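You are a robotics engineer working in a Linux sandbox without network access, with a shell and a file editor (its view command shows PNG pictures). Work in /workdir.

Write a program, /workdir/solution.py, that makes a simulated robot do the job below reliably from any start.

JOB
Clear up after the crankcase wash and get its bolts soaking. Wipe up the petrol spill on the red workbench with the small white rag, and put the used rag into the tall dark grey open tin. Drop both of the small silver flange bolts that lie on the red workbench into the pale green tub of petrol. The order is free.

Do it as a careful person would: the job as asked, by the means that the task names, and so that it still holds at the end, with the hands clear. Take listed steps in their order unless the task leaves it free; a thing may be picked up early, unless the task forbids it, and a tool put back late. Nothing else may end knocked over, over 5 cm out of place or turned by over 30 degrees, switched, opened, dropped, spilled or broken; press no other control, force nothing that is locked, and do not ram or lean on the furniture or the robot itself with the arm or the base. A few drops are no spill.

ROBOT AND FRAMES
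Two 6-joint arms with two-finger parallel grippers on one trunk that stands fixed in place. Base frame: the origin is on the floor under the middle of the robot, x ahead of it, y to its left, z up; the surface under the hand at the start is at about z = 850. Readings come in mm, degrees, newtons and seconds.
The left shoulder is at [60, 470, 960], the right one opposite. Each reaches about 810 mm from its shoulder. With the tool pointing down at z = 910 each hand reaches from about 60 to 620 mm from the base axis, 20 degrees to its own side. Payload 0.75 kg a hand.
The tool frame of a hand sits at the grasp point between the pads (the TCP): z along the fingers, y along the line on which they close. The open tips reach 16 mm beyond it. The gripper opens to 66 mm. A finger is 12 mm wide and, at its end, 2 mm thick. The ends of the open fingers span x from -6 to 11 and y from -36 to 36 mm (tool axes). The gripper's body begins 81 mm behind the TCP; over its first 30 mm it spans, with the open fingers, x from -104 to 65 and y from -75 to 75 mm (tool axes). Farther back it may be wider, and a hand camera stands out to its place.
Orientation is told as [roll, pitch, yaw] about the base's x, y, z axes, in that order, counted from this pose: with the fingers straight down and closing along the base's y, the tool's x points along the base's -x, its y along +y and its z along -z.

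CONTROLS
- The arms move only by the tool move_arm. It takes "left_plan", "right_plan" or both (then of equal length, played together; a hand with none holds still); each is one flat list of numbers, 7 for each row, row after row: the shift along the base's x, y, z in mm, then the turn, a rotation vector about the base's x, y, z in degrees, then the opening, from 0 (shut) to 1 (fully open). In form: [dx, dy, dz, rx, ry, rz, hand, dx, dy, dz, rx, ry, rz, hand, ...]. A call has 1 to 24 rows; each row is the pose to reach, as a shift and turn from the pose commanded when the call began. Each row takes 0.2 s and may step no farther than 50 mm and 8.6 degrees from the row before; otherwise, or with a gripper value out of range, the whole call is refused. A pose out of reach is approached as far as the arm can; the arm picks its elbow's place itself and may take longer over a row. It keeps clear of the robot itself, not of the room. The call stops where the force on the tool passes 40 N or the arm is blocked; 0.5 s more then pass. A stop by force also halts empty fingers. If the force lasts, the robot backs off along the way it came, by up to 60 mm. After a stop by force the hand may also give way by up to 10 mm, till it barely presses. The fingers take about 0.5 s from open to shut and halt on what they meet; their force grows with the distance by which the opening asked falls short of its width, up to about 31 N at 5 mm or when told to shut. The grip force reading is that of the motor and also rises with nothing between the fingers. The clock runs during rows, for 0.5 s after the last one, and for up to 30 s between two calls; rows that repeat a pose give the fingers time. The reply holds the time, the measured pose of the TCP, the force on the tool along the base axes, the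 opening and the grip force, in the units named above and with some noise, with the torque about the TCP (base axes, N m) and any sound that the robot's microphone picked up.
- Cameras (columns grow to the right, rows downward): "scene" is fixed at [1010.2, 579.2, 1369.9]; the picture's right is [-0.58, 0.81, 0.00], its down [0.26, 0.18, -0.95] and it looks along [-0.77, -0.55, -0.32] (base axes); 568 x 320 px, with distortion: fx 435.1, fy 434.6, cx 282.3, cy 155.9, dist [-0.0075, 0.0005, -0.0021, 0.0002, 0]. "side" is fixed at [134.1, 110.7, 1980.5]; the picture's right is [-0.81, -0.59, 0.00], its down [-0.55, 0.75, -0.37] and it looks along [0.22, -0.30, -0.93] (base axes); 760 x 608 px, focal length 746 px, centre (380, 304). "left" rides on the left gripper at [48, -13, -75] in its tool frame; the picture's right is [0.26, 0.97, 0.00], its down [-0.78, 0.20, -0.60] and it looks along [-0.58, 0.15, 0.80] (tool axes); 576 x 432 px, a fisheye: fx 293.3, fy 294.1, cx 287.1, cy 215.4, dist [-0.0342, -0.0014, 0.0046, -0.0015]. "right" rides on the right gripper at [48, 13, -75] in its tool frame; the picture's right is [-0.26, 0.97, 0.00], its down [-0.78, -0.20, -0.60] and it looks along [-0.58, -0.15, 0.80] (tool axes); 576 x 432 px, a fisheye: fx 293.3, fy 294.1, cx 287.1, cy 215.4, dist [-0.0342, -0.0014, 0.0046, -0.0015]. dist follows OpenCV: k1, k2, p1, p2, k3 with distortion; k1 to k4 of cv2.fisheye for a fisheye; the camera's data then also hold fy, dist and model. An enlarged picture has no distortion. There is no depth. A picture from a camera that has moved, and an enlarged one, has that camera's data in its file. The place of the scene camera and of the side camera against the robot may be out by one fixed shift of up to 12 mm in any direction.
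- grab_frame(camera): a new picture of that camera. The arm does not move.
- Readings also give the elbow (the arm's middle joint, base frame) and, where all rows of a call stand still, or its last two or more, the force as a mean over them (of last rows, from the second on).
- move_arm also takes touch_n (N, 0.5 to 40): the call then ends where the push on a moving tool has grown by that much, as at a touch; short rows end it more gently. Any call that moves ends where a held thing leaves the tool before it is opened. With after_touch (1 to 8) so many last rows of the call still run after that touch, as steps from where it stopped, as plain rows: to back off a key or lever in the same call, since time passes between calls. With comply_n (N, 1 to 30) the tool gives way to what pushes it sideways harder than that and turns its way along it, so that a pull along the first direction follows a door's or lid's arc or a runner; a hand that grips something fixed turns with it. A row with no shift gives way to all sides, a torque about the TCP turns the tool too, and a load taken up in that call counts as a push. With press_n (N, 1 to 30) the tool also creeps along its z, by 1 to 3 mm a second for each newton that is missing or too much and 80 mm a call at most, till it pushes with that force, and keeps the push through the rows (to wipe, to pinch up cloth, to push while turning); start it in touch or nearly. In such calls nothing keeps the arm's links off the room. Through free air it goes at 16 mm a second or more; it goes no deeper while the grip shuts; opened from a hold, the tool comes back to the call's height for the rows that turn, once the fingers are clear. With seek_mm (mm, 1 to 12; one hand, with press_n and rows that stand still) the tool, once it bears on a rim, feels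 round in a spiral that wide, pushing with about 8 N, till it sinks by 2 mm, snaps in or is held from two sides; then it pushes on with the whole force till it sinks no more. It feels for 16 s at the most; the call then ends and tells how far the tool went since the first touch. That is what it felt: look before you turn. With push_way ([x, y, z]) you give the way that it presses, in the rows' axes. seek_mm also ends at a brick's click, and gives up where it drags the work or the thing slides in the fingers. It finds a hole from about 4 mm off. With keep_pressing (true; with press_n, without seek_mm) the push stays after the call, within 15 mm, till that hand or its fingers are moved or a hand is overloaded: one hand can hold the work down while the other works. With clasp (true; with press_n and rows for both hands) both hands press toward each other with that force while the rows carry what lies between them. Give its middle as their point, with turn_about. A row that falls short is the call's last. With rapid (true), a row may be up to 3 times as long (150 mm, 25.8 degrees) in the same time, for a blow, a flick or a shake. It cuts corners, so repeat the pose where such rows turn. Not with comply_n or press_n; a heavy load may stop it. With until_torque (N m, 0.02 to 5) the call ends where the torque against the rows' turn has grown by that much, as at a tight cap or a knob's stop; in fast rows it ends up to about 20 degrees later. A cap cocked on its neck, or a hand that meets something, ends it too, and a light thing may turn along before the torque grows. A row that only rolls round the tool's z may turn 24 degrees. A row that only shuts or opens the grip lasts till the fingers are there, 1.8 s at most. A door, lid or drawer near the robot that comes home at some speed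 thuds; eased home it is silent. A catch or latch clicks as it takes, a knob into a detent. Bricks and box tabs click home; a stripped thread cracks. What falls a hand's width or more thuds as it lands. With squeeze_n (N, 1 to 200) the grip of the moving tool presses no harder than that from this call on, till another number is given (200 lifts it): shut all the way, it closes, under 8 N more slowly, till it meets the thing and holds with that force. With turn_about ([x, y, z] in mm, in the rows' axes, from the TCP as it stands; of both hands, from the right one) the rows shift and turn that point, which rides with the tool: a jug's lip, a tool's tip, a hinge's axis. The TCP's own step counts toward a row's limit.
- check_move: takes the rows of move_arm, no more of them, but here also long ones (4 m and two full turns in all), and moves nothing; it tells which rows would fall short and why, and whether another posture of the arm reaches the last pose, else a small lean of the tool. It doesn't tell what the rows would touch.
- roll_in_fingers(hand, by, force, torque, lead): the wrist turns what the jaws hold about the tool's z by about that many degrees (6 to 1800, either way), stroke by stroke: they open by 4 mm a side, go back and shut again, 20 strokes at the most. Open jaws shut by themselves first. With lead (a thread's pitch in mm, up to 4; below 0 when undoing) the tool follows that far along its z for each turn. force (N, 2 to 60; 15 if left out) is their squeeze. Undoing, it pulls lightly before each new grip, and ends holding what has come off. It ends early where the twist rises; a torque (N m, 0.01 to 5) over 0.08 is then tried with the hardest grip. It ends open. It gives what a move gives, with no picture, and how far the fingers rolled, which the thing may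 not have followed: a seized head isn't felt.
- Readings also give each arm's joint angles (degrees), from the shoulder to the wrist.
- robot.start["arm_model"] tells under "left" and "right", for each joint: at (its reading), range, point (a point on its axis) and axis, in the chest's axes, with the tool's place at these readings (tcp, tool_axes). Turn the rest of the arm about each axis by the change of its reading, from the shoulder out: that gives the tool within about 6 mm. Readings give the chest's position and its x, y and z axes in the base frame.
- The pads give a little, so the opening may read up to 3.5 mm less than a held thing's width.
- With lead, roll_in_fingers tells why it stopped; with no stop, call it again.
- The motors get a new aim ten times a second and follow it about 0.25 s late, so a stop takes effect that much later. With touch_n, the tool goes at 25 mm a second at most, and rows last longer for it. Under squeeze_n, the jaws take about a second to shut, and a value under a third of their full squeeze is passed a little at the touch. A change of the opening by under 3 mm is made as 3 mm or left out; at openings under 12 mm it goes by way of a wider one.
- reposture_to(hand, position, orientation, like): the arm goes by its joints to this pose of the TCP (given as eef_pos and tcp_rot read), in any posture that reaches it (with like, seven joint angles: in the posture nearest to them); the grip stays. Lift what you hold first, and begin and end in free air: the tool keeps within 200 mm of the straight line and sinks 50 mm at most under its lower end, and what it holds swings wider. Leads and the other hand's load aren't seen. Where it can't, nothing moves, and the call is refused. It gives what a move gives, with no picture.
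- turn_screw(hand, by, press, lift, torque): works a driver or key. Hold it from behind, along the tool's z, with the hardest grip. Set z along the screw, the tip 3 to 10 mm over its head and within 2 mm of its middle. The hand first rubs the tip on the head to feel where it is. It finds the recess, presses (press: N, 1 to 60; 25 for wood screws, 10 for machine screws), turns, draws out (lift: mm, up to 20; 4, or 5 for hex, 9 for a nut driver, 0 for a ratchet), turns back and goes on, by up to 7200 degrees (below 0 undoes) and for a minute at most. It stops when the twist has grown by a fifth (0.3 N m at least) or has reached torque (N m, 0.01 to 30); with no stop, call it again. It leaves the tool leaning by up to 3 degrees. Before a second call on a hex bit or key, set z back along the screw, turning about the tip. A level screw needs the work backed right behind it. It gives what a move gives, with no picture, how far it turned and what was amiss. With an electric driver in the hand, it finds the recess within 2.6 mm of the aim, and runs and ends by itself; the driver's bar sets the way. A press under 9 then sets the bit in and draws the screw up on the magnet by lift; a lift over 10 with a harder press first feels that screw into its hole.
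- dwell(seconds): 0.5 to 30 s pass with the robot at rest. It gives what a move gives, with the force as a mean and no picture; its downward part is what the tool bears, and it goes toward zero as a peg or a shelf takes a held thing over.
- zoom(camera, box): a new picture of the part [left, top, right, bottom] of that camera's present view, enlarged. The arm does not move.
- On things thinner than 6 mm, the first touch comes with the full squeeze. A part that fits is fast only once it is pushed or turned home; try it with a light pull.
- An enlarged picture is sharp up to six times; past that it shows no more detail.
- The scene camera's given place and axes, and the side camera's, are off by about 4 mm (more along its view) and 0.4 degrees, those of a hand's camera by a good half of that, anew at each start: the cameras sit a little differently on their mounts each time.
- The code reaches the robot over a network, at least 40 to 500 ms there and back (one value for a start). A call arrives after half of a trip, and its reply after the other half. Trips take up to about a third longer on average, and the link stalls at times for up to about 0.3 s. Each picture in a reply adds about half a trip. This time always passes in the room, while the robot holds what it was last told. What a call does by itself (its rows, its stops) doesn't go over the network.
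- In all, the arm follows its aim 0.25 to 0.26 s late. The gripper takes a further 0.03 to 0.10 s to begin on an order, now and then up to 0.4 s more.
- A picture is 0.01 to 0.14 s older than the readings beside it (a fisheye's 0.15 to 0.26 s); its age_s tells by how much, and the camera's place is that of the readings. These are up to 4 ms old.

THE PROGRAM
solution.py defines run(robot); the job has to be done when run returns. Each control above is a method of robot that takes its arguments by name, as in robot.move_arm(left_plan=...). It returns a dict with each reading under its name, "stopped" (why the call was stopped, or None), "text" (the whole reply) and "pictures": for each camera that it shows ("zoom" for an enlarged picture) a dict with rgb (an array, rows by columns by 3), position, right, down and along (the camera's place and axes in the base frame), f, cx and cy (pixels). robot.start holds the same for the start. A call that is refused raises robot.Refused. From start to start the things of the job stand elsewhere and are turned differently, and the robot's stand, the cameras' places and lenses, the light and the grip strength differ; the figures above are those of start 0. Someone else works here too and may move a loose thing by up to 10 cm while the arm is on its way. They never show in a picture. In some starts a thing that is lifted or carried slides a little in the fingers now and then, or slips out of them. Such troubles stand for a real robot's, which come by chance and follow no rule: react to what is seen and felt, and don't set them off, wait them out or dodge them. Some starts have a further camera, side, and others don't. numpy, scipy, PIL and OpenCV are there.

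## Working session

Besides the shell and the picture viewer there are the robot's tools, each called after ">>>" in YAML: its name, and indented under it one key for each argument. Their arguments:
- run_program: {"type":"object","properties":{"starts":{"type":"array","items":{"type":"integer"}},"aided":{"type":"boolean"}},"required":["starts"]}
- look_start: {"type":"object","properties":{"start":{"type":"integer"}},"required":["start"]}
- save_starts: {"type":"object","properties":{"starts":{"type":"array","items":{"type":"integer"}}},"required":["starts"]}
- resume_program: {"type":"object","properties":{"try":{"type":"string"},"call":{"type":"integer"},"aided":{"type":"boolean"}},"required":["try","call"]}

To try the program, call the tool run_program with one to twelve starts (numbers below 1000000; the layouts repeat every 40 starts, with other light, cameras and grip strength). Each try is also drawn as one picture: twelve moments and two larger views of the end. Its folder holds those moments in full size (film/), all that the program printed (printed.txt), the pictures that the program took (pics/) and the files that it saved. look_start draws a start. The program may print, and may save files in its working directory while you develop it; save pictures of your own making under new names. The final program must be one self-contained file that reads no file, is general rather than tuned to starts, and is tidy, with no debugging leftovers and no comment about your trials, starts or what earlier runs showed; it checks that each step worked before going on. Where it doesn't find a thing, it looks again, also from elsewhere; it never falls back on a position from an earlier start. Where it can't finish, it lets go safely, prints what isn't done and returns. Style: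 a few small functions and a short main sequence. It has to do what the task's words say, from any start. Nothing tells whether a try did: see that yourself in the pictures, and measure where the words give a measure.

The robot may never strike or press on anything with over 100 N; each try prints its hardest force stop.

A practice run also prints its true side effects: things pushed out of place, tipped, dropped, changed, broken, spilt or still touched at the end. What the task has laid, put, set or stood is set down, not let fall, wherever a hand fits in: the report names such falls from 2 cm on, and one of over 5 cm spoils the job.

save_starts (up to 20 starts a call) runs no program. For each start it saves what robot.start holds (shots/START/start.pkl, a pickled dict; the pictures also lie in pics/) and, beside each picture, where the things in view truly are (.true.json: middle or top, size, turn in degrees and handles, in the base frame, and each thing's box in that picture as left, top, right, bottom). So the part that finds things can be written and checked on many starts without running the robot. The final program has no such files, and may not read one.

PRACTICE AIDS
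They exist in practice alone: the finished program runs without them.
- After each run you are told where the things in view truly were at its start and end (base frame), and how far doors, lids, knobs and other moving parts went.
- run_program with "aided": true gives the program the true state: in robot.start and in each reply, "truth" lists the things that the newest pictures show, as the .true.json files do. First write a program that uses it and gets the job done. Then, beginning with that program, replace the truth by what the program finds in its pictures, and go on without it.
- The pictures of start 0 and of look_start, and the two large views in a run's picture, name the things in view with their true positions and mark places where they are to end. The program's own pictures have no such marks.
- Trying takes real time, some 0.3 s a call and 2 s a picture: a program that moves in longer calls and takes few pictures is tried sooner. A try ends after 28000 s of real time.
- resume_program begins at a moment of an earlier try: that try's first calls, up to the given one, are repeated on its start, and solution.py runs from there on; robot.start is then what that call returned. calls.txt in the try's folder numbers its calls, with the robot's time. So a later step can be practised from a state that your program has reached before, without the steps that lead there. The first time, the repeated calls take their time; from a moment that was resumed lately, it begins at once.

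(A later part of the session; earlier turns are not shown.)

```bash
cd /workdir && cat src/c_move.py
```

```text
# ---------------------------------------------------------------- moving the arms
# A pose is the place of the fingertips and a stance: the hand's lean toward x and toward y, and its yaw.

DOWN = Rot.from_euler("y", 180, degrees=True)
UPPER_ARM, FOREARM, WRIST = 306.0, 300.0, 216.0  # the last is from the wrist to the fingertips
EASY_REACH, REACH = 545.0, 585.0  # from shoulder to wrist; a stretched arm reads its friction as a large force
ROOM = 24.0  # wanted between the arm and a container
TIGHT = 15.0  # a pose that lacks more room or reach than this is not used
HANG = {"rag": 70.0, "bolt": 22.0, None: 0.0}  # how far a load may reach below the fingertips
PITCHES = range(-45, 46, 5)
EMPTY = 0.4  # shut fingers that read less than this hold nothing
FINGER_BALLS = np.array([(0, 2, 10, 6), (2, 7, -8, 10), (3, 14, -30, 15), (-3, 20, -55, 24)], float)  # x, y, z, radius
BODY_BALLS = np.array([(x, y, -96, 15) for x in (-30, 10, 50) for y in (-60, -20, 20, 60)]
                      + [(x, y, -96, 15) for x in (-60, -89) for y in (-25, 25)]
                      + [(48, 0, -85, 25), (0, -35, -135, 40), (0, 35, -135, 40), (0, 0, -195, 48)], float)


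def turn_of(poses):
    poses = np.asarray(poses, float)
    lean, yaw = poses[..., [4, 3, 5]] * [-1, 1, 0], poses[..., 3:] * [0, 0, 1]
    return Rot.from_rotvec(lean, degrees=True) * Rot.from_rotvec(yaw, degrees=True) * DOWN


def way(degrees):
    return np.array([np.cos(np.radians(degrees)), np.sin(np.radians(degrees))])


def at_height(pose, z):
    return np.array([*pose[:2], z, *pose[3:]])


def in_steps(poses, step):
    """The path through the poses, after the first, in steps of at most that many mm and 7 degrees."""
    path = []
    for a, b in zip(poses, poses[1:]):
        turn = np.linalg.norm((b - a)[3:5]) + abs((b - a)[5])
        count = int(max(np.linalg.norm((b - a)[:3]) / step, turn / 7)) + 1
        path.extend(np.linspace(a, b, count + 1)[1:])


def pitch_of(stances):
    """The part of the lean that keeps both fingertips at the same height."""
    return np.sum(stances[..., :2] * way(stances[..., 2]).T, -1)


def level_stances(yaws, rolls=(0,), pitches=PITCHES):
    """Stances in which both fingertips are at the same height."""
    return np.array([[*(pitch * way(yaw) + roll * way(yaw + 90)), yaw]
                     for yaw in yaws for pitch in pitches for roll in rolls])


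FREE_STANCES = np.array([[*(lean * way(side)), yaw] for yaw in range(-180, 181, 30) for lean in (0, 12, 24, 36, 48)
                         for side in range(0, 360 if lean else 1, 30)])


class Arm:
    """One arm, with the correction that turns its readings into the true pose of the hand."""

    def __init__(self, robot, bench, name):
        self.robot, self.bench, self.name = robot, bench, name
        self.side = 1 if name == "left" else -1
        self.shoulder = np.add(robot.start["arm_model"][name]["point"][1], robot.start["chest position"])
        self.offset, self.twist = np.zeros(3), Rot.identity()
        self.opening, self.load, self.grip_pitch, self.reach = FULL_OPENING, None, 0.0, REACH
        self.read(robot.start)

    def read(self, reply):
        self.tcp, self.width = np.array(reply[f"{self.name}_eef_pos"]), reply[f"{self.name}_width"]
        self.turn = Rot.from_euler("xyz", reply[f"{self.name}_tcp_rot"], degrees=True) * DOWN

    def azimuth(self, places):
        return np.degrees(np.arctan2(places[..., 1] - self.shoulder[1], places[..., 0] - self.shoulder[0]))

    @property
    def pose(self):
        turn = self.twist * self.turn
        tip, back = self.tcp + self.offset + turn.apply([0, 0, TIP]), turn.apply([0, 0, -1])
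        lean = back[:2] / (np.linalg.norm(back[:2]) + 1e-9) * np.degrees(np.arccos(min(back[2], 1)))
        yaw = (turn_of([0, 0, 0, *lean, 0]).inv() * turn).as_rotvec(degrees=True)[2]
        return np.array([*tip, *lean, self.azimuth(tip) + (180 - yaw - self.azimuth(tip)) % 360 - 180])

    @property
    def release_opening(self):
        return max(self.width + 10, 26.0) if self.opening == 0 else 26.0

    def strain(self, poses, opening, reach=REACH):
        """By how many mm each pose lacks reach or room."""
        axes = turn_of(poses).as_matrix()
        wrist = poses[:, :3] - WRIST * axes[..., 2]
        out, span = wrist - self.shoulder, np.linalg.norm(wrist - self.shoulder, axis=1)
        rise = np.arcsin(out[:, 2] / span) + np.arccos(
            np.clip((UPPER_ARM ** 2 + span ** 2 - FOREARM ** 2) / (2 * UPPER_ARM * span), -1, 1))
        elbow = self.shoulder + UPPER_ARM * np.c_[(way(self.azimuth(wrist)) * np.cos(rise)).T, np.sin(rise)]
        bend = np.degrees(np.arccos(np.clip(np.sum((wrist - elbow) * axes[..., 2], 1) / FOREARM, -1, 1)))
        swivel = abs(poses[:, 5] - self.azimuth(wrist))
        beyond = np.max([span - min(reach, self.reach), bend - 120, 20 - bend, swivel - 140], 0)
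        fingers = FINGER_BALLS + [0, opening / 2, 0, 0]
        balls = np.vstack([fingers, fingers * [1, -1, 1, 1], BODY_BALLS])
        points = np.hstack([poses[:, None, :3] + (balls[:, :3] - [0, 0, TIP]) @ axes.transpose(0, 2, 1),
                            wrist[:, None] + np.array([[0.15], [0.3], [0.5], [0.7]]) * (elbow - wrist)[:, None]])
        radii, body = np.r_[balls[:, 3], [38] * 4], np.s_[:, 2 * len(fingers):]
        walls, others = (gap - radii for gap in self.bench.gaps(points))
        gap = np.minimum(walls.min(1), (points[..., 2] - radii - BENCH_Z)[body].min(1))
        return (3 * beyond.clip(0) + 0.1 * (span - EASY_REACH).clip(0)
                + (ROOM - gap).clip(0) + 0.4 * (ROOM - others[body].min(1)).clip(0))

    def plan(self, places, stances, opening, steadiness=0.3, reach=REACH):
        """The poses at a row of places that are best off for reach, room and sight; their strains and mean cost."""
        poses = np.dstack(np.broadcast_arrays(np.array(places)[:, None], stances[None]))
        strains = self.strain(poses.reshape(-1, 6), opening, reach).reshape(poses.shape[:2])
        glance = np.degrees(np.arccos(-turn_of(poses[0]).apply([-0.6, 0, 0.8])[:, 2]))
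        costs = (strains + strains ** 2 / 20 + 0.12 * distance(stances, [0, 0]) + 0.15 * (glance - 50).clip(0)
                 + 0.02 * abs(stances[:, 2] - self.azimuth(poses[0, 0])))
        change = steadiness * np.linalg.norm(stances[:, None] - stances, axis=-1)
        for i in range(len(costs) - 2, -1, -1):
            costs[i] += (costs[i + 1] + change).min(1)
        chosen = [costs[0].argmin()]
        for row in costs[1:]:
            chosen.append((row + change[chosen[-1]]).argmin())
        index = np.arange(len(chosen)), chosen
        return poses[index], strains[index], costs[0].min() / len(costs)

    def within_reach(self, pose):
        """The pose drawn toward the shoulder, if it is too far out."""
        out = pose[:3] - turn_of(pose).apply([0, 0, WRIST]) - self.shoulder
        share = np.sqrt(max(self.reach ** 2 - out[2] ** 2, 0)) / np.hypot(*out[:2])
        return pose - np.r_[out[:2] * max(1 - share, 0), 0, 0, 0, 0]

    def follow(self, poses, step=35, hold=1, **options):
        """Move through the poses. Raises Upset if the arm is stopped or loses its load."""
        path = in_steps([self.pose, *poses], step)
        path = np.vstack([path] + [path[-1]] * hold)
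        tcp, turn = self.tcp, self.turn
        for part in np.array_split(path, (len(path) + 19) // 20):
            tcps = part[:, :3] - turn_of(part).apply([0, 0, TIP]) - self.offset
            turns = self.twist.inv() * turn_of(part)
            rows = np.c_[tcps - tcp, (turns * turn.inv()).as_rotvec(degrees=True),
                         np.full(len(part), self.opening / FULL_OPENING)]
            try:
                reply = self.robot.move_arm(**{f"{self.name}_plan": rows.ravel().tolist()}, **options)
            except self.robot.Refused as refusal:
                raise Upset(f"a move was refused: {refusal}") from refusal
            self.read(reply)
            tcp, turn = tcps[-1], turns[-1]
            if self.load and self.width < EMPTY:
                lost, self.load = self.load, None
                raise Upset(f"the {lost} slipped out of the fingers")
            if reply["stopped"]:
                self.reach = max(self.reach - 15, EASY_REACH)
                raise Upset(f"the {self.name} arm was stopped: {reply['stopped']}")

    def press(self, poses, force, **options):
        self.follow(poses, press_n=force, push_way=[0, 0, -1], **options)

    def touch_down(self, pose, force):
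        """Come down close above the bench, then press on till the fingers sink no more."""
        for _ in range(3):
            if self.pose[2] > BENCH_Z + 10:
                self.follow([at_height(pose, BENCH_Z + 6)], step=15)
        for _ in range(6):
            height = self.pose[2]
            self.press([self.pose], force, hold=6)
            if self.pose[2] > height - 1:
                return
        raise Upset("the fingers did not meet the bench")

    def lift(self, height):
        self.follow([self.within_reach(at_height(self.pose, BENCH_Z + height))], step=20)

    def go(self, goal):
        """Rise, cross and come down to the goal, by the lowest route that has room."""
        start, routes = self.pose, []
        for extra, share in itertools.product(range(0, 241, 30), (0.5, 0.15, 0.85)):
            height = max(start[2], goal[2]) + extra
            up, down = (self.within_reach(at_height(pose, height)) for pose in (start, goal))
            turning = np.r_[(up + down)[:3] / 2, up[3:] + share * (down - up)[3:]]
            path = in_steps([start, up, turning, down, goal], 15)
            under = self.bench.gaps(path[:, :3] - [0, 0, HANG[self.load]])[0]
            lack = self.strain(path, self.opening) + (ROOM + HANG[self.load] / 3 - under).clip(0)
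            routes.append((np.sum(lack ** 2) / 20 + extra / 10 + abs(share - 0.5), [up], [turning, down], [goal]))
        for leg in min(routes, key=lambda route: route[0])[1:]:
            if np.linalg.norm(leg[-1] - self.pose) > 4:
                self.follow(leg)

    def hover(self, pose, height, least_opening):
        """Go above the pose, with the fingers as far open and out of the picture as there is room for."""
        above = self.within_reach(at_height(pose, BENCH_Z + height))
        openings = np.linspace(FULL_OPENING, least_opening, 4)
        self.opening = min(openings, key=lambda opening: self.strain(above[None], opening)[0] // 5)
        self.go(above)

    def look(self, mask_rag=True):
        """Take a picture with the hand's camera and correct the hand's pose by it, if it fits the map."""
        picture = self.robot.grab_frame(camera=self.name)["pictures"][self.name]
        in_the_way = [self.tcp + self.turn.apply((np.array(hull) + [0, self.width / 2, 0]) * [1, side, 1])
                      for hull in FINGER_HULLS for side in (-1, 1)]
        if self.load == "rag" and mask_rag:
            in_the_way.append(self.tcp + np.array([[*(radius * way(angle)), z] for angle in range(0, 360, 60)
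                                                   for radius, z in ((20, -10), (55, -80))]))
        view = View(picture, in_the_way)
        lever = view.read_pos - self.tcp
        view.correct(np.r_[self.offset + self.twist.apply(lever) - lever, self.twist.as_rotvec(degrees=True)])
        if self.bench.joint:
            locate(view, self.bench.joint)
        self.twist = Rot.from_rotvec(view.error[3:], degrees=True)
        self.offset = view.pos - self.twist.apply(lever) - self.tcp
        return view

    def let_go(self):
        self.load, self.opening = None, min(self.release_opening, FULL_OPENING)
        self.follow([self.pose], hold=4)

    def park(self):
        rest = np.array([300.0, self.side * 470.0, 1140.0, 0, 0, 0])
        if np.linalg.norm(self.pose - rest) > 30:
            self.go(rest)
```

```bash
cd /workdir && cat src/d_task.py
```

```text
# ---------------------------------------------------------------- skills

SURVEY = [(290, 400, 1104, 0, 10), (280, 130, 1094, 20, 10), (390, 160, 1074, 15, 0),  # x, y, z, yaw, lean; left arm
          (350, 140, 1074, 75, 8), (370, 310, 1094, 75, 12), (350, 470, 1104, 75, 12)]
RAG_OPENING = 40.0
LEVEL_STANCES = level_stances(range(-180, 181, 10))


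def survey(bench, arms):
    """Look the bench over with both hands, from somewhat other places each time, and find everything."""
    views, vary = [], (0, 1, -1)[bench.surveys % 3]
    bench.surveys += 1
    for arm in arms:
        if not arm.load and arm.opening == 0:
            arm.let_go()
        arm.park()
    for arm in arms:
        arm.opening = 0.0 if arm.load else FULL_OPENING
        for x, y, z, yaw, lean in SURVEY:
            yaw = -arm.side * (yaw + 12 * vary)
            place = x - 15 * abs(vary), arm.side * (y + 25 * vary), z + HANG[arm.load] / 2
            arm.go(arm.within_reach(np.r_[place, lean * way(yaw), yaw]))
            views.append(arm.look())
        arm.park()
    if bench.joint:
        views = [view for view in views if view.fitted]
    else:
        views, bench.joint = build_map(views)
    if not views:
        raise Upset("the bench was not recognised")
    bench.update(views)
    if len(bench.containers) < 2:
        raise Upset("the tin or the tub was not seen")
    if any(arm.load for arm in arms):  # the load itself shows in the pictures
        bench.bolts, bench.rag = [], None


def plan_landing(arm, place, stances, opening, limit=TIGHT):
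    """The pose in which to come down on a place of the bench, and its cost; no pose if there is no way."""
    poses, strains, cost = arm.plan([[*place, BENCH_Z + up] for up in (0, 30, 60)], stances, opening, steadiness=9)
    return (poses[0], cost) if strains.max() < limit else (None, np.inf)


def plan_delivery(arm, container, load, stances=FREE_STANCES):
    """The poses from above a container down into it, as deep as there is room, and their cost."""
    heights = np.r_[container.top + HANG[load] + 22, np.arange(container.top, BENCH_Z + 60, -10)[:7]]
    limits = np.where(heights < container.top, 0.75 * TIGHT, TIGHT)  # the soft arm may sink deeper than told
    care = dict(steadiness=99, reach=REACH - 18) if load == "bolt" else {}  # else a finger may catch the tub's rim
    poses, strains, cost = arm.plan([[*container.centre, z] for z in heights], stances, arm.release_opening - 6, **care)
    count = np.argmax(np.r_[strains >= limits, True])
    return (poses[:count], min(cost, 40)) if count > 1 else (None, np.inf)


def plan_level_drop(arm, tub, grip_pitch):
    """A delivery that keeps the bolt level, since one that falls aslant may end on its head, out of the petrol."""
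    return plan_delivery(arm, tub, "bolt", level_stances(range(-180, 181, 10), pitches=[grip_pitch]))


def choose_arm(arms, cost_to_take, cost_to_bring):
    """The arm that is best placed to take a thing and bring it where it is needed; the other one parks."""
    costs = [2 * cost_to_take(arm) + min(cost_to_bring(arm), 100) for arm in arms]
    if min(costs) == np.inf:
        raise Upset("no hand gets at the thing")
    arms[1 - int(np.argmin(costs))].park()
    return arms[int(np.argmin(costs))]


def pinch(arm, pose, opening, force, load):
    """Come down on the bench, shut the fingers there and lift; checks that they hold something."""
    arm.opening = opening
    arm.touch_down(pose, force)
    arm.opening = 0.0
    arm.press([arm.pose], force, hold=5)
    arm.lift(80)
    if arm.width < EMPTY:
        raise Upset(f"the fingers missed the {load}")
    arm.load, arm.grip_pitch = load, pitch_of(pose[3:])


def plan_bolt_grip(arm, place, heading, pitches=PITCHES):
    """Pose, cost and opening for a bolt: across its shank or, close by a container, aslant or by its ends."""
    for skews, opening, limit, penalty in (((0,), 28, TIGHT, 0), ((-30, 30), 28, TIGHT, 20), ((90,), 54, ROOM, 60)):
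        yaws = [heading + skew + half_turns for skew in skews for half_turns in range(-360, 361, 180)]
        pose, cost = plan_landing(arm, place, level_stances(yaws, (0, -6, 6), pitches), opening, limit)
        if pose is not None:
            break
    return pose, cost + penalty, opening


def take_bolt(bench, arms, missing):
    """Pick up the handiest bolt, aiming anew at each look on the way down; one look may miss it behind a finger."""
    if not bench.bolts:
        raise Upset("a bolt was not seen")
    costs = [min(plan_bolt_grip(arm, *bolt[:2])[1] for arm in arms) for bolt in bench.bolts[:missing]]
    place, heading, _ = bench.bolts.pop(np.argmin(costs))
    arm = choose_arm(arms, lambda arm: plan_bolt_grip(arm, place, heading)[1],
                     lambda arm: plan_delivery(arm, bench.tub, "bolt")[1])
    pitch = min(PITCHES, key=lambda pitch: 2 * plan_bolt_grip(arm, place, heading, [pitch])[1]
                + min(plan_level_drop(arm, bench.tub, pitch)[1], 60))
    pose, _, opening = plan_bolt_grip(arm, place, heading, [pitch])
    for height in (80, 35):
        for _ in range(2):
            arm.hover(pose, height, opening)
            seen = [middle for middle, turn, _ in bench.find_bolts([arm.look()], map_grid(1.0, BENCH_Z + 5, place, 70))
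                    if distance(middle, place) < 14 and abs(way(turn) @ way(heading)) > 0.95]
            if seen:
                pose[:2] = seen[0]
                break
        else:
            raise Upset("the bolt is no longer where it was")
    pinch(arm, pose, opening, 4, "bolt")
    return arm


def take_rag(bench, arms, cost_to_bring):
    """Pinch up the rag at its middle, or somewhat nearer if that is hard to reach."""
    def plan(arm):
        nearer = -way(arm.azimuth(middle)) * np.sqrt(len(bench.rag)) / 4
        plans = [plan_landing(arm, middle + n * nearer, LEVEL_STANCES, RAG_OPENING) for n in range(3)]
        return min(((pose, cost + 5 * n) for n, (pose, cost) in enumerate(plans)), key=lambda plan: plan[1])

    if bench.rag is None:
        raise Upset("the rag was not seen")
    middle = bench.rag.mean(0)
    arm = choose_arm(arms, lambda arm: plan(arm)[1], cost_to_bring)
    pose = plan(arm)[0]
    for height in (100, 45):
        arm.hover(pose, height, RAG_OPENING)
        if not bench.rag_in_place(arm.look()):
            bench.doubt("rag", middle)
    pinch(arm, pose, RAG_OPENING, 6, "rag")
    bench.rag = None
    return arm


def set_down(bench, arms, arm):
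    """Lay the load on a free spot of the bench that both arms reach."""
    spots = map_grid(10.0).reshape(-1, 3)
    room = [spots[:, 0] - bench.front + 20, bench.gaps(spots)[1]]
    room += [distance(spots, container.centre) - container.radius - 30 for container in bench.containers]
    room += [650 - distance(spots, each.shoulder) for each in arms]
    room += [distance(spots, bolt[0]) for bolt in bench.bolts]
    pose, _ = plan_landing(arm, spots[np.argmax(np.min(room, 0)), :2], LEVEL_STANCES, arm.release_opening)
    if pose is None:
        raise Upset("there is no free spot on the bench")
    arm.go(at_height(pose, BENCH_Z + 70))
    arm.look()
    arm.touch_down(pose, 3)
    arm.let_go()
    arm.lift(90)


def deliver(bench, arms, arm, container):
    """Lower the load into the container and let go there, or leave it for the other arm."""
    for checked in (False, True):
        poses = plan_level_drop(arm, container, arm.grip_pitch)[0] if arm.load == "bolt" else None
        if poses is None:
            poses, _ = plan_delivery(arm, container, arm.load)
        if poses is None:
            set_down(bench, arms, arm)
            raise Upset(f"the {container.name} is out of this arm's reach")
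        arm.go(poses[0])
        if not checked and not container.find([arm.look(mask_rag=False)], within=25):
            bench.doubt(container.name, container.centre)
    try:
        if arm.pose[2] > container.top + 30:  # a first step takes up the joints' play
            arm.follow([at_height(poses[1], container.top + 22)], step=15)
        arm.follow(poses[1:], step=15)
    except Upset:
        if arm.load:  # else it has slipped out over the container's mouth, which is as good
            raise
    container.count += 1
    arm.let_go()
    arm.follow(poses[-2::-1], step=15)


def lanes(bench, wet, direction):
    """A to-and-fro path on the bench over the wet points that keeps off the containers."""
    axes = np.array([way(direction), way(direction + 90)])
    along, across = axes @ wet.T
    places = []
    for lane, offset in enumerate(np.linspace(across.min() - 5, across.max() + 5, int(np.ptp(across) / 17) + 2)):
        near = along[abs(across - offset) < 14]
        if len(near):
            stops = np.linspace(near.min() - 20, near.max() + 20, int(np.ptp(near) / 14) + 4)
            places += [[stop, offset] @ axes for stop in stops[::-1 if lane % 2 else 1]]
    places = np.array(places)
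    for c in bench.containers:
        places = c.centre + (places - c.centre) * ((c.radius + 32) / distance(places, c.centre)).clip(1)[:, None]
    return np.c_[places, np.full(len(places), BENCH_Z + 2)]


def rub(bench, arms, arm, wet, direction):
    """Press the rag on the bench and pass it once over the wet points, or leave it for the other arm."""
    poses, strains, _ = arm.plan(lanes(bench, wet, direction), FREE_STANCES, 3)
    if np.mean(strains < TIGHT) < 0.6:
        set_down(bench, arms, arm)
        raise Upset("the spill is out of this arm's reach")
    poses = poses[strains < TIGHT]
    arm.go(at_height(poses[0], BENCH_Z + 70))
    arm.look()
    arm.touch_down(poses[0], 3)
    arm.press([at_height(pose, arm.pose[2]) for pose in poses], 3, step=18)
    arm.lift(100)


def wet_points(bench, arm):
    """Look at the spill past the hanging rag, from as many sides as it takes; gives what is still wet."""
    middle, views = bench.spill.mean(0), []
    plans = [arm.plan([[*(middle - 140 * way(yaw + 97 * arm.side)), BENCH_Z + 125]], level_stances([yaw]), 3)
             for yaw in range(-180, 181, 30)]
    for poses, strains, _ in sorted(plans, key=lambda plan: plan[2])[:4]:
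        if strains[0] < TIGHT:
            arm.go(poses[0])
            views.append(arm.look())
            wet, share = bench.still_wet(views)
            if share > 0.95 or len(wet):
                return wet
    raise Upset("the place of the spill could not be seen")


# ---------------------------------------------------------------- the job

class Job:
    """The steps of the job and how far they have got. A step that is done does nothing."""

    def __init__(self, robot):
        self.bench = Bench()
        self.arms = [Arm(robot, self.bench, name) for name in ("right", "left")]
        self.up_to_date, self.rubs, self.wiped = False, 0, False

    def holder(self, load):
        return next((arm for arm in self.arms if arm.load == load), None)

    def attempt(self, step):
        """Try a step a few times, looking the bench over after each upset; if it fails, lay the load down."""
        for _ in range(6):
            try:
                if not self.up_to_date:
                    survey(self.bench, self.arms)
                    self.up_to_date = True
                return step()
            except Upset as upset:
                print(f"Looking again: {upset}.")
                self.up_to_date = False
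        for arm in self.arms * 2:
            if arm.load:
                with contextlib.suppress(Upset):
                    set_down(self.bench, self.arms, arm)

    def soak_bolts(self):
        bench = self.bench
        while bench.tub.count < 2:
            arm = self.holder("bolt") or take_bolt(bench, self.arms, 2 - bench.tub.count)
            deliver(bench, self.arms, arm, bench.tub)

    def wipe_spill(self):
        """Two passes over the whole spill, then more over whatever is left of it."""
        bench = self.bench
        if self.wiped or bench.tin.count:
            return
        if bench.spill is None:
            raise Upset("the spill was not seen")
        arm = self.holder("rag") or take_rag(
            bench, self.arms, lambda arm: 3 * plan_landing(arm, bench.spill.mean(0), FREE_STANCES, 3)[1])
        wet = bench.spill
        while not self.wiped and self.rubs < 12:
            if self.rubs >= 2:
                before, wet = len(wet), wet_points(bench, arm)
                self.wiped = not len(wet) or 0.7 * before < len(wet) < 200  # a speck that stays is a mark in the top
            if not self.wiped:
                rub(bench, self.arms, arm, wet, (0, 90, 45, 135)[self.rubs % 4])
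                self.rubs += 1

    def bin_rag(self):
        bench = self.bench
        if self.rubs and not bench.tin.count:
            arm = self.holder("rag") or take_rag(bench, self.arms, lambda arm: plan_delivery(arm, bench.tin, "rag")[1])
            deliver(bench, self.arms, arm, bench.tin)
        self.up_to_date = False

    def review(self):
        """Whatever still lies on the bench is not done, whatever the fingers felt."""
        bench = self.bench
        bench.tub.count = min(bench.tub.count, max(2 - sum(score > 0.38 for _, _, score in bench.bolts), 0))
        if bench.rag is not None and distance(bench.rag.mean(0), bench.tin.centre) < 200:
            bench.tin.count = 0

    def finish(self):
        for arm in self.arms:
            with contextlib.suppress(Upset):
                arm.park()
        soaked, binned = self.bench.tub.count, self.bench.tin.count
        left = [text for text, done in ((f"{2 - soaked} bolt(s) not in the tub", soaked == 2),
                                        ("the spill is not wiped up", self.wiped),
                                        ("the rag is not in the tin", binned)) if not done]
        print("Not done: " + "; ".join(left) + "." if left else "All done.")


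def run(robot):
    job = Job(robot)
    for _ in range(2):
        for step in (job.soak_bolts, job.wipe_spill, job.bin_rag, job.review):
            job.attempt(step)
        if job.bench.tub.count == 2 and job.bench.tin.count:
            break
    job.finish()
```

```bash
cd /workdir && bash build.sh final && cp solution.py solution_037.py && awk 'length>120' solution.py | wc -l && wc -l solution.py && grep -nE "open\(|pickle|np\.load|imwrite|truth|log" solution.py; python3 -m pyflakes solution.py 2>&1 | head; cat src/a_vision.py
```

```text
0
994 solution.py
144:    log = np.log(rgb + 0.1)
145:    bands = np.stack([log[..., 0] - log[..., 1], log[..., 1]], -1)
245:            ridge = cv2.morphologyEx(np.log(rgb[..., :2].min(-1) + 0.2), cv2.MORPH_TOPHAT, disc(3))
291:    """By how much each point is brighter than the bench around it (log ratio)."""
293:    return np.log((level + 4.0) / (cv2.medianBlur(level, width) + 4.0))
393:            cv2.morphologyEx(np.log(blur(rgb[..., 1], 0.7)), cv2.MORPH_GRADIENT, disc(1)) < 0.15], margin=5)
420:            np.clip(brighter(blur(rgb[..., 1], 0.7), seen, width), -0.1, 0.4), np.log(rgb[..., 0] / rgb[..., 1]),
python3.13: No module named pyflakes
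"""Wipe up the petrol spill, put the rag into the tin and drop both bolts into the tub.

The arms' readings are some degrees off, so every hand-camera picture is matched to a map of the
bench's mottled top. That gives the true pose of the hand, and all moves are aimed with it.
Lengths are in mm, angles in degrees, places in the base frame.
"""
import contextlib
import itertools

import cv2
import numpy as np
from scipy import ndimage
from scipy.optimize import least_squares
from scipy.spatial.transform import Rotation as Rot

BENCH_Z = 850.0
MAP_LOW, MAP_HIGH = np.array([140.0, -640.0]), np.array([800.0, 660.0])  # mapped part of the bench
TIP = 16.0  # the fingertips reach this far beyond the TCP
FULL_OPENING = 66.0
FINGER_HULLS = [  # one finger in tool axes, y counted from its pad
    [(7, -1, 17), (-5, -1, 17), (7, 4, 17), (-5, 4, 17), (17, 0, -45), (19, 30, -36), (-26, 1, -70), (-26, 30, -70)],
    [(20, 8, -30), (20, 34, -32), (14, 46, -50), (22, 8, -50), (10, 46, -75), (-26, 1, -70), (-26, 44, -75)]]


class Upset(Exception):
    """Something is not as expected, so the bench has to be looked over anew."""


# ---------------------------------------------------------------- pictures and the map

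def distance(a, b):
    """Between places, as seen from above."""
    return np.linalg.norm(np.asarray(a)[..., :2] - np.asarray(b)[..., :2], axis=-1)


def blur(image, sigma):
    return cv2.GaussianBlur(np.asarray(image, np.float32), (0, 0), sigma)


def disc(radius):
    size = 2 * int(round(radius)) + 1
    return cv2.getStructuringElement(cv2.MORPH_ELLIPSE, (size, size))


def grow(mask, radius):
    """The mask widened by the radius, or narrowed if that is negative."""
    return (cv2.dilate if radius > 0 else cv2.erode)(mask.astype(np.uint8), disc(abs(radius))) > 0


def masked_blur(image, mask, sigma):
    weight = mask[..., None] if image.ndim == 3 else mask
    total = blur(mask, sigma) + 1e-4
    return blur(image * weight, sigma) / (total[..., None] if image.ndim == 3 else total)


def map_grid(step, z=BENCH_Z, near=None, reach=0):
    """A level grid of points over the whole map, or within some reach of a place."""
    low, high = (MAP_LOW, MAP_HIGH) if near is None else (near[:2] - reach, near[:2] + reach)
    x, y = np.meshgrid(*(np.arange(a, b, step, dtype=np.float32) for a, b in zip(low, high)), indexing="ij")
    return np.stack([x, y, np.full_like(x, z)], -1)


def balanced(rgb, clear):
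    """The colours scaled so that the bench's grey is about (1, 1, 1), whatever the light."""
    r, g, b = blur(rgb, 2)[clear].T + 2
    red = (r > 1.25 * g) & (r < 2.6 * g) & (abs(b - g) < 0.17 * g) & (g > 25)
    if red.sum() < 500:
        return (rgb + np.float32(2)) / 80
    level, blue = np.median(g[red]), np.median(b[red] / g[red])
    return (rgb + np.float32(2)) / np.float32([level / blue, level, level * blue])


class View:
    """A fisheye picture from a hand, with the camera's pose as read and as corrected."""

    def __init__(self, picture, in_the_way):
        self.focal = np.array([picture["f"], picture["fy"]])
        self.centre = np.array([picture["cx"], picture["cy"]])
        self.dist = [float(k) for k in picture["dist"]]
        self.read_pos = np.array(picture["position"], float)
        self.read_rot = Rot.from_matrix(np.array([picture[k] for k in ("right", "down", "along")]).T)
        self.fitted = False  # to the map
        self.correct(np.zeros(6))
        hidden = np.zeros(picture["rgb"].shape[:2], np.uint8)
        for corners in in_the_way:
            edges = np.vstack([np.linspace(a, b, 6) for a, b in itertools.combinations(corners, 2)])
            cv2.fillConvexPoly(hidden, cv2.convexHull(self.project(edges).astype(np.int32)), 1)
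        rows, cols = np.indices(hidden.shape)
        self.clear = ~grow(hidden, 6) & (np.hypot(cols - self.centre[0], rows - self.centre[1]) < 0.98 * self.focal[0])
        self.rgb = balanced(picture["rgb"], self.clear)

    def correct(self, error):
        """Set the pose: the reading shifted by error[:3] and turned by error[3:]."""
        self.error = np.array(error, float)
        self.pos = self.read_pos + error[:3]
        self.axes = (Rot.from_rotvec(error[3:], degrees=True) * self.read_rot).as_matrix()

    def _stretch(self, angle):
        a2, k = angle * angle, self.dist
        return 1 + a2 * (k[0] + a2 * (k[1] + a2 * (k[2] + a2 * k[3])))

    def project(self, points):
        q = (points - self.pos.astype(points.dtype)) @ self.axes.astype(points.dtype)
        radius = np.hypot(q[..., 0], q[..., 1]) + 1e-6
        angle = np.minimum(np.arctan2(radius, q[..., 2]), 1.5)
        return q[..., :2] * (angle * self._stretch(angle) / radius)[..., None] * self.focal + self.centre

    def rays(self, pixels):
        """Unit rays in the camera's own axes."""
        flat = (np.asarray(pixels, float) - self.centre) / self.focal
        angle = radius = np.linalg.norm(flat, axis=-1, keepdims=True) + 1e-9
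        for _ in range(5):
            angle = radius / self._stretch(angle)
        return np.concatenate([flat / radius * np.sin(angle), np.cos(angle)], -1)

    def land(self, rays, z=BENCH_Z):
        """Where the rays meet the height z."""
        way = rays @ self.axes.T
        return self.pos + way * (z - self.pos[2]) / np.minimum(way[..., 2:], -0.02)

    def shows(self, mask, points):
        """Whether each point of a grid falls on the picture's mask."""
        return cv2.remap(mask.astype(np.uint8), self.project(points).astype(np.float32), None, cv2.INTER_NEAREST) > 0

    def from_above(self, grid, slant=2.2):
        """The picture laid onto a level grid of points, and the mask of the points that it shows."""
        pixels = self.project(grid).astype(np.float32)
        height = self.pos[2] - grid[0, 0, 2]
        steep = np.hypot(grid[..., 0] - self.pos[0], grid[..., 1] - self.pos[1]) < slant * height
        seen = cv2.remap(self.clear.astype(np.uint8), pixels, None, cv2.INTER_NEAREST) > 0
        return cv2.remap(self.rgb, pixels, None, cv2.INTER_LINEAR, borderMode=cv2.BORDER_REPLICATE), seen & steep


def bench_coloured(rgb, seen):
    """Red to grey, and about as bright as the bench."""
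    r, g, b = np.moveaxis(rgb, -1, 0)
    return seen & (r > 0.88 * g) & (r < 2.7 * g) & (abs(b - g) < 0.17 * g) & (g > 0.55) & (g < 1.7)


def texture(view, step):
    """The bench's pattern as the view shows it, free of lighting; zero elsewhere."""
    rgb, seen = view.from_above(map_grid(step))
    bench = grow(bench_coloured(blur(rgb, 1), seen), -2)
    log = np.log(rgb + 0.1)
    bands = np.stack([log[..., 0] - log[..., 1], log[..., 1]], -1)
    detail = masked_blur(bands, bench, 1.2) - masked_blur(bands, bench, 7)
    return np.tanh(detail / np.float32([0.05, 0.06])) * bench[..., None]


def match(first, second, step, reach):
    """Pairs of bench points at which two textures show the same spot, sought within the reach."""
    half, gap, far = 16, 6, int(reach / step)
    padded = np.pad(second, ((far, far), (far, far), (0, 0)))
    filled = [cv2.blur((t[..., 0] != 0).astype(np.float32), (2 * half, 2 * half)) for t in (first, second)]
    usable = (filled[0] > 0.6) & (ndimage.maximum_filter(filled[1], far) > 0.6)
    spots = np.argwhere(usable[half:-half:gap, half:-half:gap]) * gap + half
    pairs = []
    for i, j in spots[np.random.default_rng(0).permutation(len(spots))[:160]]:
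        patch = first[i - half:i + half + 1, j - half:j + half + 1]
        score = cv2.matchTemplate(padded[i - half:i + half + 2 * far + 1, j - half:j + half + 2 * far + 1], patch,
                                  cv2.TM_SQDIFF)
        score = 1 - score / (2 * np.sum(patch ** 2))
        _, best, _, (v, u) = cv2.minMaxLoc(score)
        if best > 0.6 and 0 < u < 2 * far and 0 < v < 2 * far:
            fine = [(a - c) / (2 * (a + c - 2 * best) - 1e-9)
                    for a, _, c in (score[u - 1:u + 2, v], score[u, v - 1:v + 2])]
            pairs.append([(i, j), (i + u - far + fine[0], j + v - far + fine[1])])
    if len(pairs) < 16:
        return None
    pairs = np.array(pairs, float) * step + MAP_LOW
    warp, agree = cv2.findHomography(pairs[:, 0], pairs[:, 1], cv2.RANSAC, 1.2 * step)
    if warp is None or agree.sum() < 16:
        return None
    return np.dstack([pairs, np.full((len(pairs), 2), BENCH_Z)])[agree.ravel() > 0]


def misfit(view, rays, points):
    """How far the view's rays pass from the points, in pixels."""
    way = (points - view.pos) @ view.axes
    return (np.cross(way / np.linalg.norm(way, axis=1, keepdims=True), rays) * view.focal[0]).ravel()


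def solve_poses(views, residuals):
    """Correct the views so that the residuals vanish, staying near the readings."""
    def cost(errors):
        for view, error in zip(views, errors.reshape(-1, 6)):
            view.correct(error)
        found = residuals()
        return np.concatenate([found / (1 + found ** 2) ** 0.25, (errors.reshape(-1, 6) / [8, 8, 4, 4, 4, 4]).ravel()])
    cost(least_squares(cost, np.concatenate([v.error for v in views]), max_nfev=15).x)


def build_map(views):
    """Fit the views to one another. Gives those that fit and their joint textures, by step."""
    for step, reach in ((2.5, 110), (2.5, 30), (1.5, 8)):
        textures, links = [texture(v, step) for v in views], []
        for (a, ta), (b, tb) in itertools.combinations(zip(views, textures), 2):
            pairs = match(ta, tb, step, reach) if distance(a.pos, b.pos) < 500 else None
            if pairs is not None:
                links.append((a, a.rays(a.project(pairs[:60, 0])), b, b.rays(b.project(pairs[:60, 1]))))
        if not links:
            return [], {}
        solve_poses(views, lambda: np.concatenate([misfit(a, ra, b.land(rb)) for a, ra, b, rb in links]))
    views = [v for v in views if any(v in (a, b) for a, _, b, _ in links)]
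    joint = {}
    for step in (2.5, 1.5):
        textures = [texture(v, step) for v in views]
        weights = [(t != 0) * (300 / np.linalg.norm(map_grid(step) - v.pos, axis=-1, keepdims=True)) ** 4
                   for t, v in zip(textures, views)]
        joint[step] = (sum(t * w for t, w in zip(textures, weights)) / (sum(weights) + 1e-9)).astype(np.float32)
    return views, joint


def locate(view, joint):
    """Correct one view against the map; it stays as it was if it doesn't fit."""
    before = view.error
    for step, reach in ((2.5, 70), (1.5, 20), (1.5, 6)):
        pairs = match(texture(view, step), joint[step], step, reach)
        view.fitted = pairs is not None
        if view.fitted:
            rays = view.rays(view.project(pairs[:, 0]))
            solve_poses([view], lambda: misfit(view, rays, pairs[:, 1]))
    if not view.fitted:
        view.correct(before)
```

```bash
cd /workdir && cat src/b_find.py; ls runs | sed 's/.*_start//' | sort -n | uniq | tr '\n' ' '
```

```text
# ---------------------------------------------------------------- finding things

class Container:
    """An open cylinder on the bench; colour tells the pixels that may be its inside."""

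    def __init__(self, name, radius, height, colour):
        self.name, self.radius, self.top, self.colour = name, radius, BENCH_Z + height, colour
        self.centre, self.count = None, 0  # its place, and how many things have been put in

    def likeness(self, views, grid):
        """For each point of the grid: how well a light rim round a plain inside is centred there."""
        step = grid[1, 0, 0] - grid[0, 0, 0]
        off_rim = np.hypot(*np.meshgrid(*[np.arange(-50, 51) * step] * 2)) - self.radius
        ring, inside = (np.float32(k / k.sum()) for k in (np.exp(-(off_rim / 2) ** 2), abs(off_rim + 10) < 4))
        sums = np.zeros((4,) + grid.shape[:2], np.float32)
        for view in views:
            rgb, seen = view.from_above(grid, 3.0)
            coloured = self.colour(*np.moveaxis(rgb, -1, 0))
            ridge = cv2.morphologyEx(np.log(rgb[..., :2].min(-1) + 0.2), cv2.MORPH_TOPHAT, disc(3))
            edge = around(grow(grow(coloured & (rgb[..., 1] > 1.1), -2), 2), -1, 0)
            rim = cv2.dilate(np.clip((ridge - 0.05) / 0.1, edge, 1), disc(1)) * grow(seen, -3)
            layers = (rim, ring), (seen, ring), ((coloured & seen) * (1 - rim), inside), (seen, inside)
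            sums += [cv2.filter2D(np.float32(layer), -1, kernel) for layer, kernel in layers]
        unseen = 0.04 * (len(views) + 1)  # a place that few views show counts less
        return sums[0] / (sums[1] + unseen) * sums[2] / (sums[3] + unseen)

    def find(self, views, within=None):
        """Seek it all over the bench, or within some mm of its place; tells whether it was seen."""
        grid = map_grid(1.5, self.top) if within is None else map_grid(1.5, self.top, self.centre, within + 80)
        score = self.likeness(views, grid)
        if within is not None:
            score *= distance(grid, self.centre) < within
        found = score.max() > 0.27
        if found:
            self.centre = grid[np.unravel_index(score.argmax(), score.shape)][:2].astype(float)
        return found

    def hides(self, view, grid):
        """The points of the grid that lie behind it for this view."""
        hidden = np.zeros(grid.shape[:2], bool)
        for z in np.linspace(BENCH_Z, min(self.top + 3, view.pos[2] - 10), 10):
            share = float((z - BENCH_Z) / (view.pos[2] - BENCH_Z))
            offset = grid[..., :2] * (1 - share) + (view.pos[:2] * share - self.centre).astype(np.float32)
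            hidden |= np.hypot(offset[..., 0], offset[..., 1]) < self.radius + 4
        return hidden


def dark_grey(r, g, b):
    return (g < 1.1) & (r < 1.25 * g) & (r > 0.8 * g)


def pale_green_or_amber(r, g, b):
    """Also the white among it, where the light is too strong for the camera."""
    plain = (g > 1.05 * r) & (g < 1.7 * r) & (g > 0.98 * b) & (g > 0.9) | (r > 1.5 * g) & (b < 0.86 * g)
    return plain | grow(grow(plain, -3), 36) & (g > 1.7) & (r < 1.1 * g)


def rag_coloured(rgb, least):
    """White or, once it is wet, beige; and at least so many times as bright as the bench."""
    r, g, b = np.moveaxis(blur(rgb, 0.7), -1, 0)
    return (g > least) & (r > 0.85 * g) & (r < 1.22 * g) & (b > 0.6 * g)


def brighter(channel, seen, width):
    """By how much each point is brighter than the bench around it (log ratio)."""
    level = np.where(seen, np.clip(channel * 70, 1, 255), 70).astype(np.uint8)
    return np.log((level + 4.0) / (cv2.medianBlur(level, width) + 4.0))


def patches(mask, grid, least, most):
    """Each patch of the mask with an area in that range: a window round it, its mask there, its points."""
    step = grid[1, 0, 0] - grid[0, 0, 0]
    _, labels, stats, _ = cv2.connectedComponentsWithStats(mask.astype(np.uint8))
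    for label, (left, top, width, height, area) in enumerate(stats[1:], 1):
        if least <= area * step ** 2 <= most:
            window = np.s_[max(top - 20, 0):top + height + 20, max(left - 20, 0):left + width + 20]
            inside = labels[window] == label
            yield window, inside, grid[window][inside][:, :2].astype(float)


def mask_of(points, grid):
    """The cells of the grid on which the points lie."""
    mask = np.zeros(grid.shape[:2], bool)
    cells = np.rint((np.reshape(points, (-1, 2)) - grid[0, 0, :2]) / (grid[1, 0, 0] - grid[0, 0, 0])).astype(int)
    mask[tuple(cells[((cells >= 0) & (cells < mask.shape)).all(1)].T)] = True
    return mask


def around(mask, inner, outer):
    return grow(mask, outer) & ~grow(mask, inner)


def long_axis(points):
    """Middle, heading, length and width of a patch of points."""
    axes = np.linalg.eigh(np.cov(points.T))[1][:, ::-1]
    low, high = (points @ axes).min(0), (points @ axes).max(0)
    middle = axes @ [(low[0] + high[0]) / 2, (points @ axes)[:, 1].mean()]
    return middle, np.degrees(np.arctan2(axes[1, 0], axes[0, 0])), *(high - low)


class Bench:
    """What is known of the bench: its map, where the things of the job are and where there is room."""
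    VOXEL = 10.0

    def __init__(self):
        self.tin, self.tub = Container("tin", 61, 150, dark_grey), Container("tub", 46.5, 85, pale_green_or_amber)
        self.joint, self.front, self.others, self.clearance = {}, MAP_LOW[0], None, None
        self.bolts, self.rag, self.spill, self.surveys, self.doubted = [], None, None, 0, {}

    @property
    def containers(self):
        return [c for c in (self.tin, self.tub) if c.centre is not None]

    def evidence(self, views, grid, measure, margin=0):
        """The means of some measures over the views from above, without their margins; near views count most."""
        total, weights = 0.0, 1e-9
        for view in views:
            rgb, seen = view.from_above(grid)
            for container in self.containers:
                seen &= ~container.hides(view, grid)
            weight = grow(seen, -margin) * (300 / np.linalg.norm(grid - view.pos.astype(np.float32), axis=-1)) ** 4
            total, weights = total + np.float32(measure(rgb, seen)) * weight, weights + weight
        return total / weights

    def update(self, views):
        """Find everything in the views of a survey."""
        for container in (self.tin, self.tub):
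            if not container.find(views):
                container.centre = None
        grid = map_grid(2.0)
        seen, bare, red = self.evidence(views, grid, lambda rgb, seen: [
            seen, bench_coloured(rgb, seen), bench_coloured(rgb, seen) & (rgb[..., 0] > 1.25 * rgb[..., 1])])
        self.front = grid[np.argmax(red.mean(1) > 0.2), 0, 0]
        self.rag = self.find_rag(views)
        if self.others is None and self.rag is not None:
            rag = mask_of(self.rag, grid)
            self.others = grow(grow((seen > 0.5) & (bare < 0.3) & ~grow(rag, 4), -3), 7) & ~rag
        if self.spill is None:
            self.spill = self.find_spill(views)
        self.bolts = [bolt for bolt in self.find_bolts(views, map_grid(1.0, BENCH_Z + 5))
                      if self.others is None or not self.others[mask_of(bolt[0], grid)].any()]
        self.carve(views)

    def find_bolts(self, views, grid):
        """Middle, heading and score of the short bright streaks on the bare bench, the clearest first."""
        shine, bare = self.evidence(views, grid, lambda rgb, seen: [
            np.clip(brighter(rgb[..., 1], seen, 25), 0, 0.6), bench_coloured(rgb, seen)])
        bare[self.gaps(grid)[0] < 15] = 1  # in a container's shadow, or hidden by it
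        found, bolts = [], []
        for limit in (0.12, 0.2, 0.3):
            for window, mask, points in patches(grow(grow(shine > limit, 2), -2), grid, 90, 520):
                middle, heading, length, width = long_axis(points)
                ring = around(mask, 3, 12)
                contrast = np.percentile(shine[window][mask], 75) - 4 * shine[window][ring].mean()
                if 26 < length < 50 and width < 17 and bare[window][ring].mean() > 0.6 and middle[0] > self.front:
                    found.append((contrast - 0.01 * abs(length - 39), middle, heading))
        for score, middle, heading in sorted(found, key=lambda bolt: -bolt[0]):
            if score > 0.3 and all(distance(middle, other[0]) > 15 for other in bolts):
                bolts.append((middle, heading, score))
        return bolts

    def find_rag(self, views):
        """The points of the patch that is pale in all views and stands out best from what is round it."""
        grid, fresh = map_grid(2.0), self.others is None
        pale, smooth = self.evidence(views, grid, lambda rgb, seen: [
            rag_coloured(rgb, 1.75 if fresh else 1.5),
            cv2.morphologyEx(np.log(blur(rgb[..., 1], 0.7)), cv2.MORPH_GRADIENT, disc(1)) < 0.15], margin=5)
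        if fresh:  # it still lies flat, and the other pale things are not known yet
            solid, least = grow((pale > 0.75) & (smooth > 0.75), -2), 3000
        else:
            solid, least = grow(grow(pale > 0.6, 3), -3) & ~self.others, 700
        found = [(pale[window][mask].mean() - pale[window][around(mask, 4, 9)].mean(), points)
                 for window, mask, points in patches(grow(grow(solid, -5), 5), grid, least, 12000)]
        score, points = max(found, key=lambda patch: patch[0], default=(0, None))
        return points if score > 0.6 else None

    def rag_in_place(self, view):
        """Whether most of what a close view shows of the rag's place is still pale, if shaded by the hand."""
        grid = map_grid(2.0, near=self.rag.mean(0), reach=70)
        pale, seen = self.evidence([view], grid, lambda rgb, seen: [rag_coloured(rgb, 1.25), seen])
        place = mask_of(self.rag, grid)
        return pale[place].sum() >= 0.62 * seen[place].sum()

    def doubt(self, name, place):
        """A close look has missed a thing: an upset, unless a survey has confirmed this place since the last doubt."""
        before, self.doubted[name] = self.doubted.get(name), place
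        if before is None or distance(before, place) > 10:
            raise Upset(f"the {name} is no longer where it was")

    def sheen(self, views, grid):
        """Per point: how much lighter it is than the bench round it, how red, how bare, and if it is seen."""
        width = int(160 / (grid[1, 0, 0] - grid[0, 0, 0])) + 1
        return self.evidence(views, grid, lambda rgb, seen: [
            np.clip(brighter(blur(rgb[..., 1], 0.7), seen, width), -0.1, 0.4), np.log(rgb[..., 0] / rgb[..., 1]),
            bench_coloured(rgb, seen), seen])

    def find_spill(self, views):
        """The points of the light, pinkish patch that stands out best from the bare bench."""
        grid = map_grid(2.0)
        light, red, bare, seen = self.sheen(views, grid)
        found = []
        for window, mask, points in patches(grow(grow(light > 0.14, -4), 4), grid, 2500, 15000):
            ring = around(mask, 2, 8) & (seen[window] > 0.5)
            if ring.any() and bare[window][ring].mean() > 0.9 and points[:, 0].min() > self.front:
                found.append((light[window][mask].mean() - light[window][ring].mean()
                              + 2 * np.median(red[window][mask]), points))
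        score, points = max(found, key=lambda patch: patch[0], default=(0, None))
        return points if score > 0.3 else None

    def still_wet(self, views):
        """The wet points of the spill and of smears round it, and the share of the spill that the views show."""
        grid = map_grid(1.0, near=self.spill.mean(0), reach=130)
        light, _, _, seen = self.sheen(views, grid)
        spill, wet = mask_of(self.spill, grid), np.empty((0, 2))
        for window, mask, points in patches(grow(grow((light > 0.2) & grow(spill, 45), -3), 3), grid, 0, np.inf):
            if spill[window][mask].any() or seen[window][grow(mask, 3)].min() > 0.5:  # else it is the rag's own edge
                wet = np.vstack([wet, points])
        return wet, (seen[grow(spill, 12)] > 0.5).mean()

    def carve(self, views):
        """Work out the distance to the other things: what no view sees the bench through may be solid."""
        masks = [grow(bench_coloured(blur(view.rgb, 1.5), view.clear), -4) for view in views]
        grid = map_grid(self.VOXEL)
        solid = [(grid[..., 0] > self.front + 20) & np.any([view.shows(view.clear, grid) for view in views], 0)]
        for container in self.containers:
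            solid[0] &= distance(grid, container.centre) > container.radius + 25
        for z in np.arange(BENCH_Z, BENCH_Z + 500, self.VOXEL):
            through = [view.shows(mask, map_grid(self.VOXEL, z)) for view, mask in zip(views, masks)]
            solid.append(solid[-1] & ~np.any(through, 0) & (z < BENCH_Z + 290))
        self.clearance = ndimage.distance_transform_edt(~np.dstack(solid[1:])) * self.VOXEL

    def gaps(self, points):
        """From each point to the nearest container's wall, and to the nearest other thing."""
        walls = others = np.full(points.shape[:-1], 500.0)
        for c in self.containers:
            walls = np.minimum(walls, np.hypot(distance(points, c.centre) - c.radius, (points[..., 2] - c.top).clip(0)))
        if self.clearance is not None:
            cells = (points - [*MAP_LOW, BENCH_Z]) / self.VOXEL
            others = ndimage.map_coordinates(self.clearance, np.moveaxis(cells, -1, 0), order=1, mode="nearest")
        return walls, others
0 1 2 3 4 5 6 7 8 9 10 11 12 13 14 15 16 17 18 19 20 21 22 23 24 25 26 27 28 29 30 31 32 33 34 35 36 37 38 39 41 43 44 45 47 48 49 50 51 53 54 55 56 57 58 59 62 67 68 69 81 82 84 85 88 89 90 93 98 99 121 125 128 139 161 179 1000 1007 1013 1019 1022 1025 1030 1031 1032 1033 1038 1039 31418 71649 90007 104720 111038 123451 127449 150821 160012 170029 181025 187003 222013 238801 250012 264022 275213 280037 290130 292026 298039 303016 309008 310025 333019 333334 351762 377228 388414 390006 400000 410016 411030 414028 421016 440030 467083 491615 504816 513203 520023 522014 525027 532028 550033 582444 618017 619925 630024 636002 643027 654336 660028 721218 733366 740025 747009 754037 777006 834419 845607 850026 858034 865011 874291 880005 947620 956888 960027 969036 976022 999977 
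```

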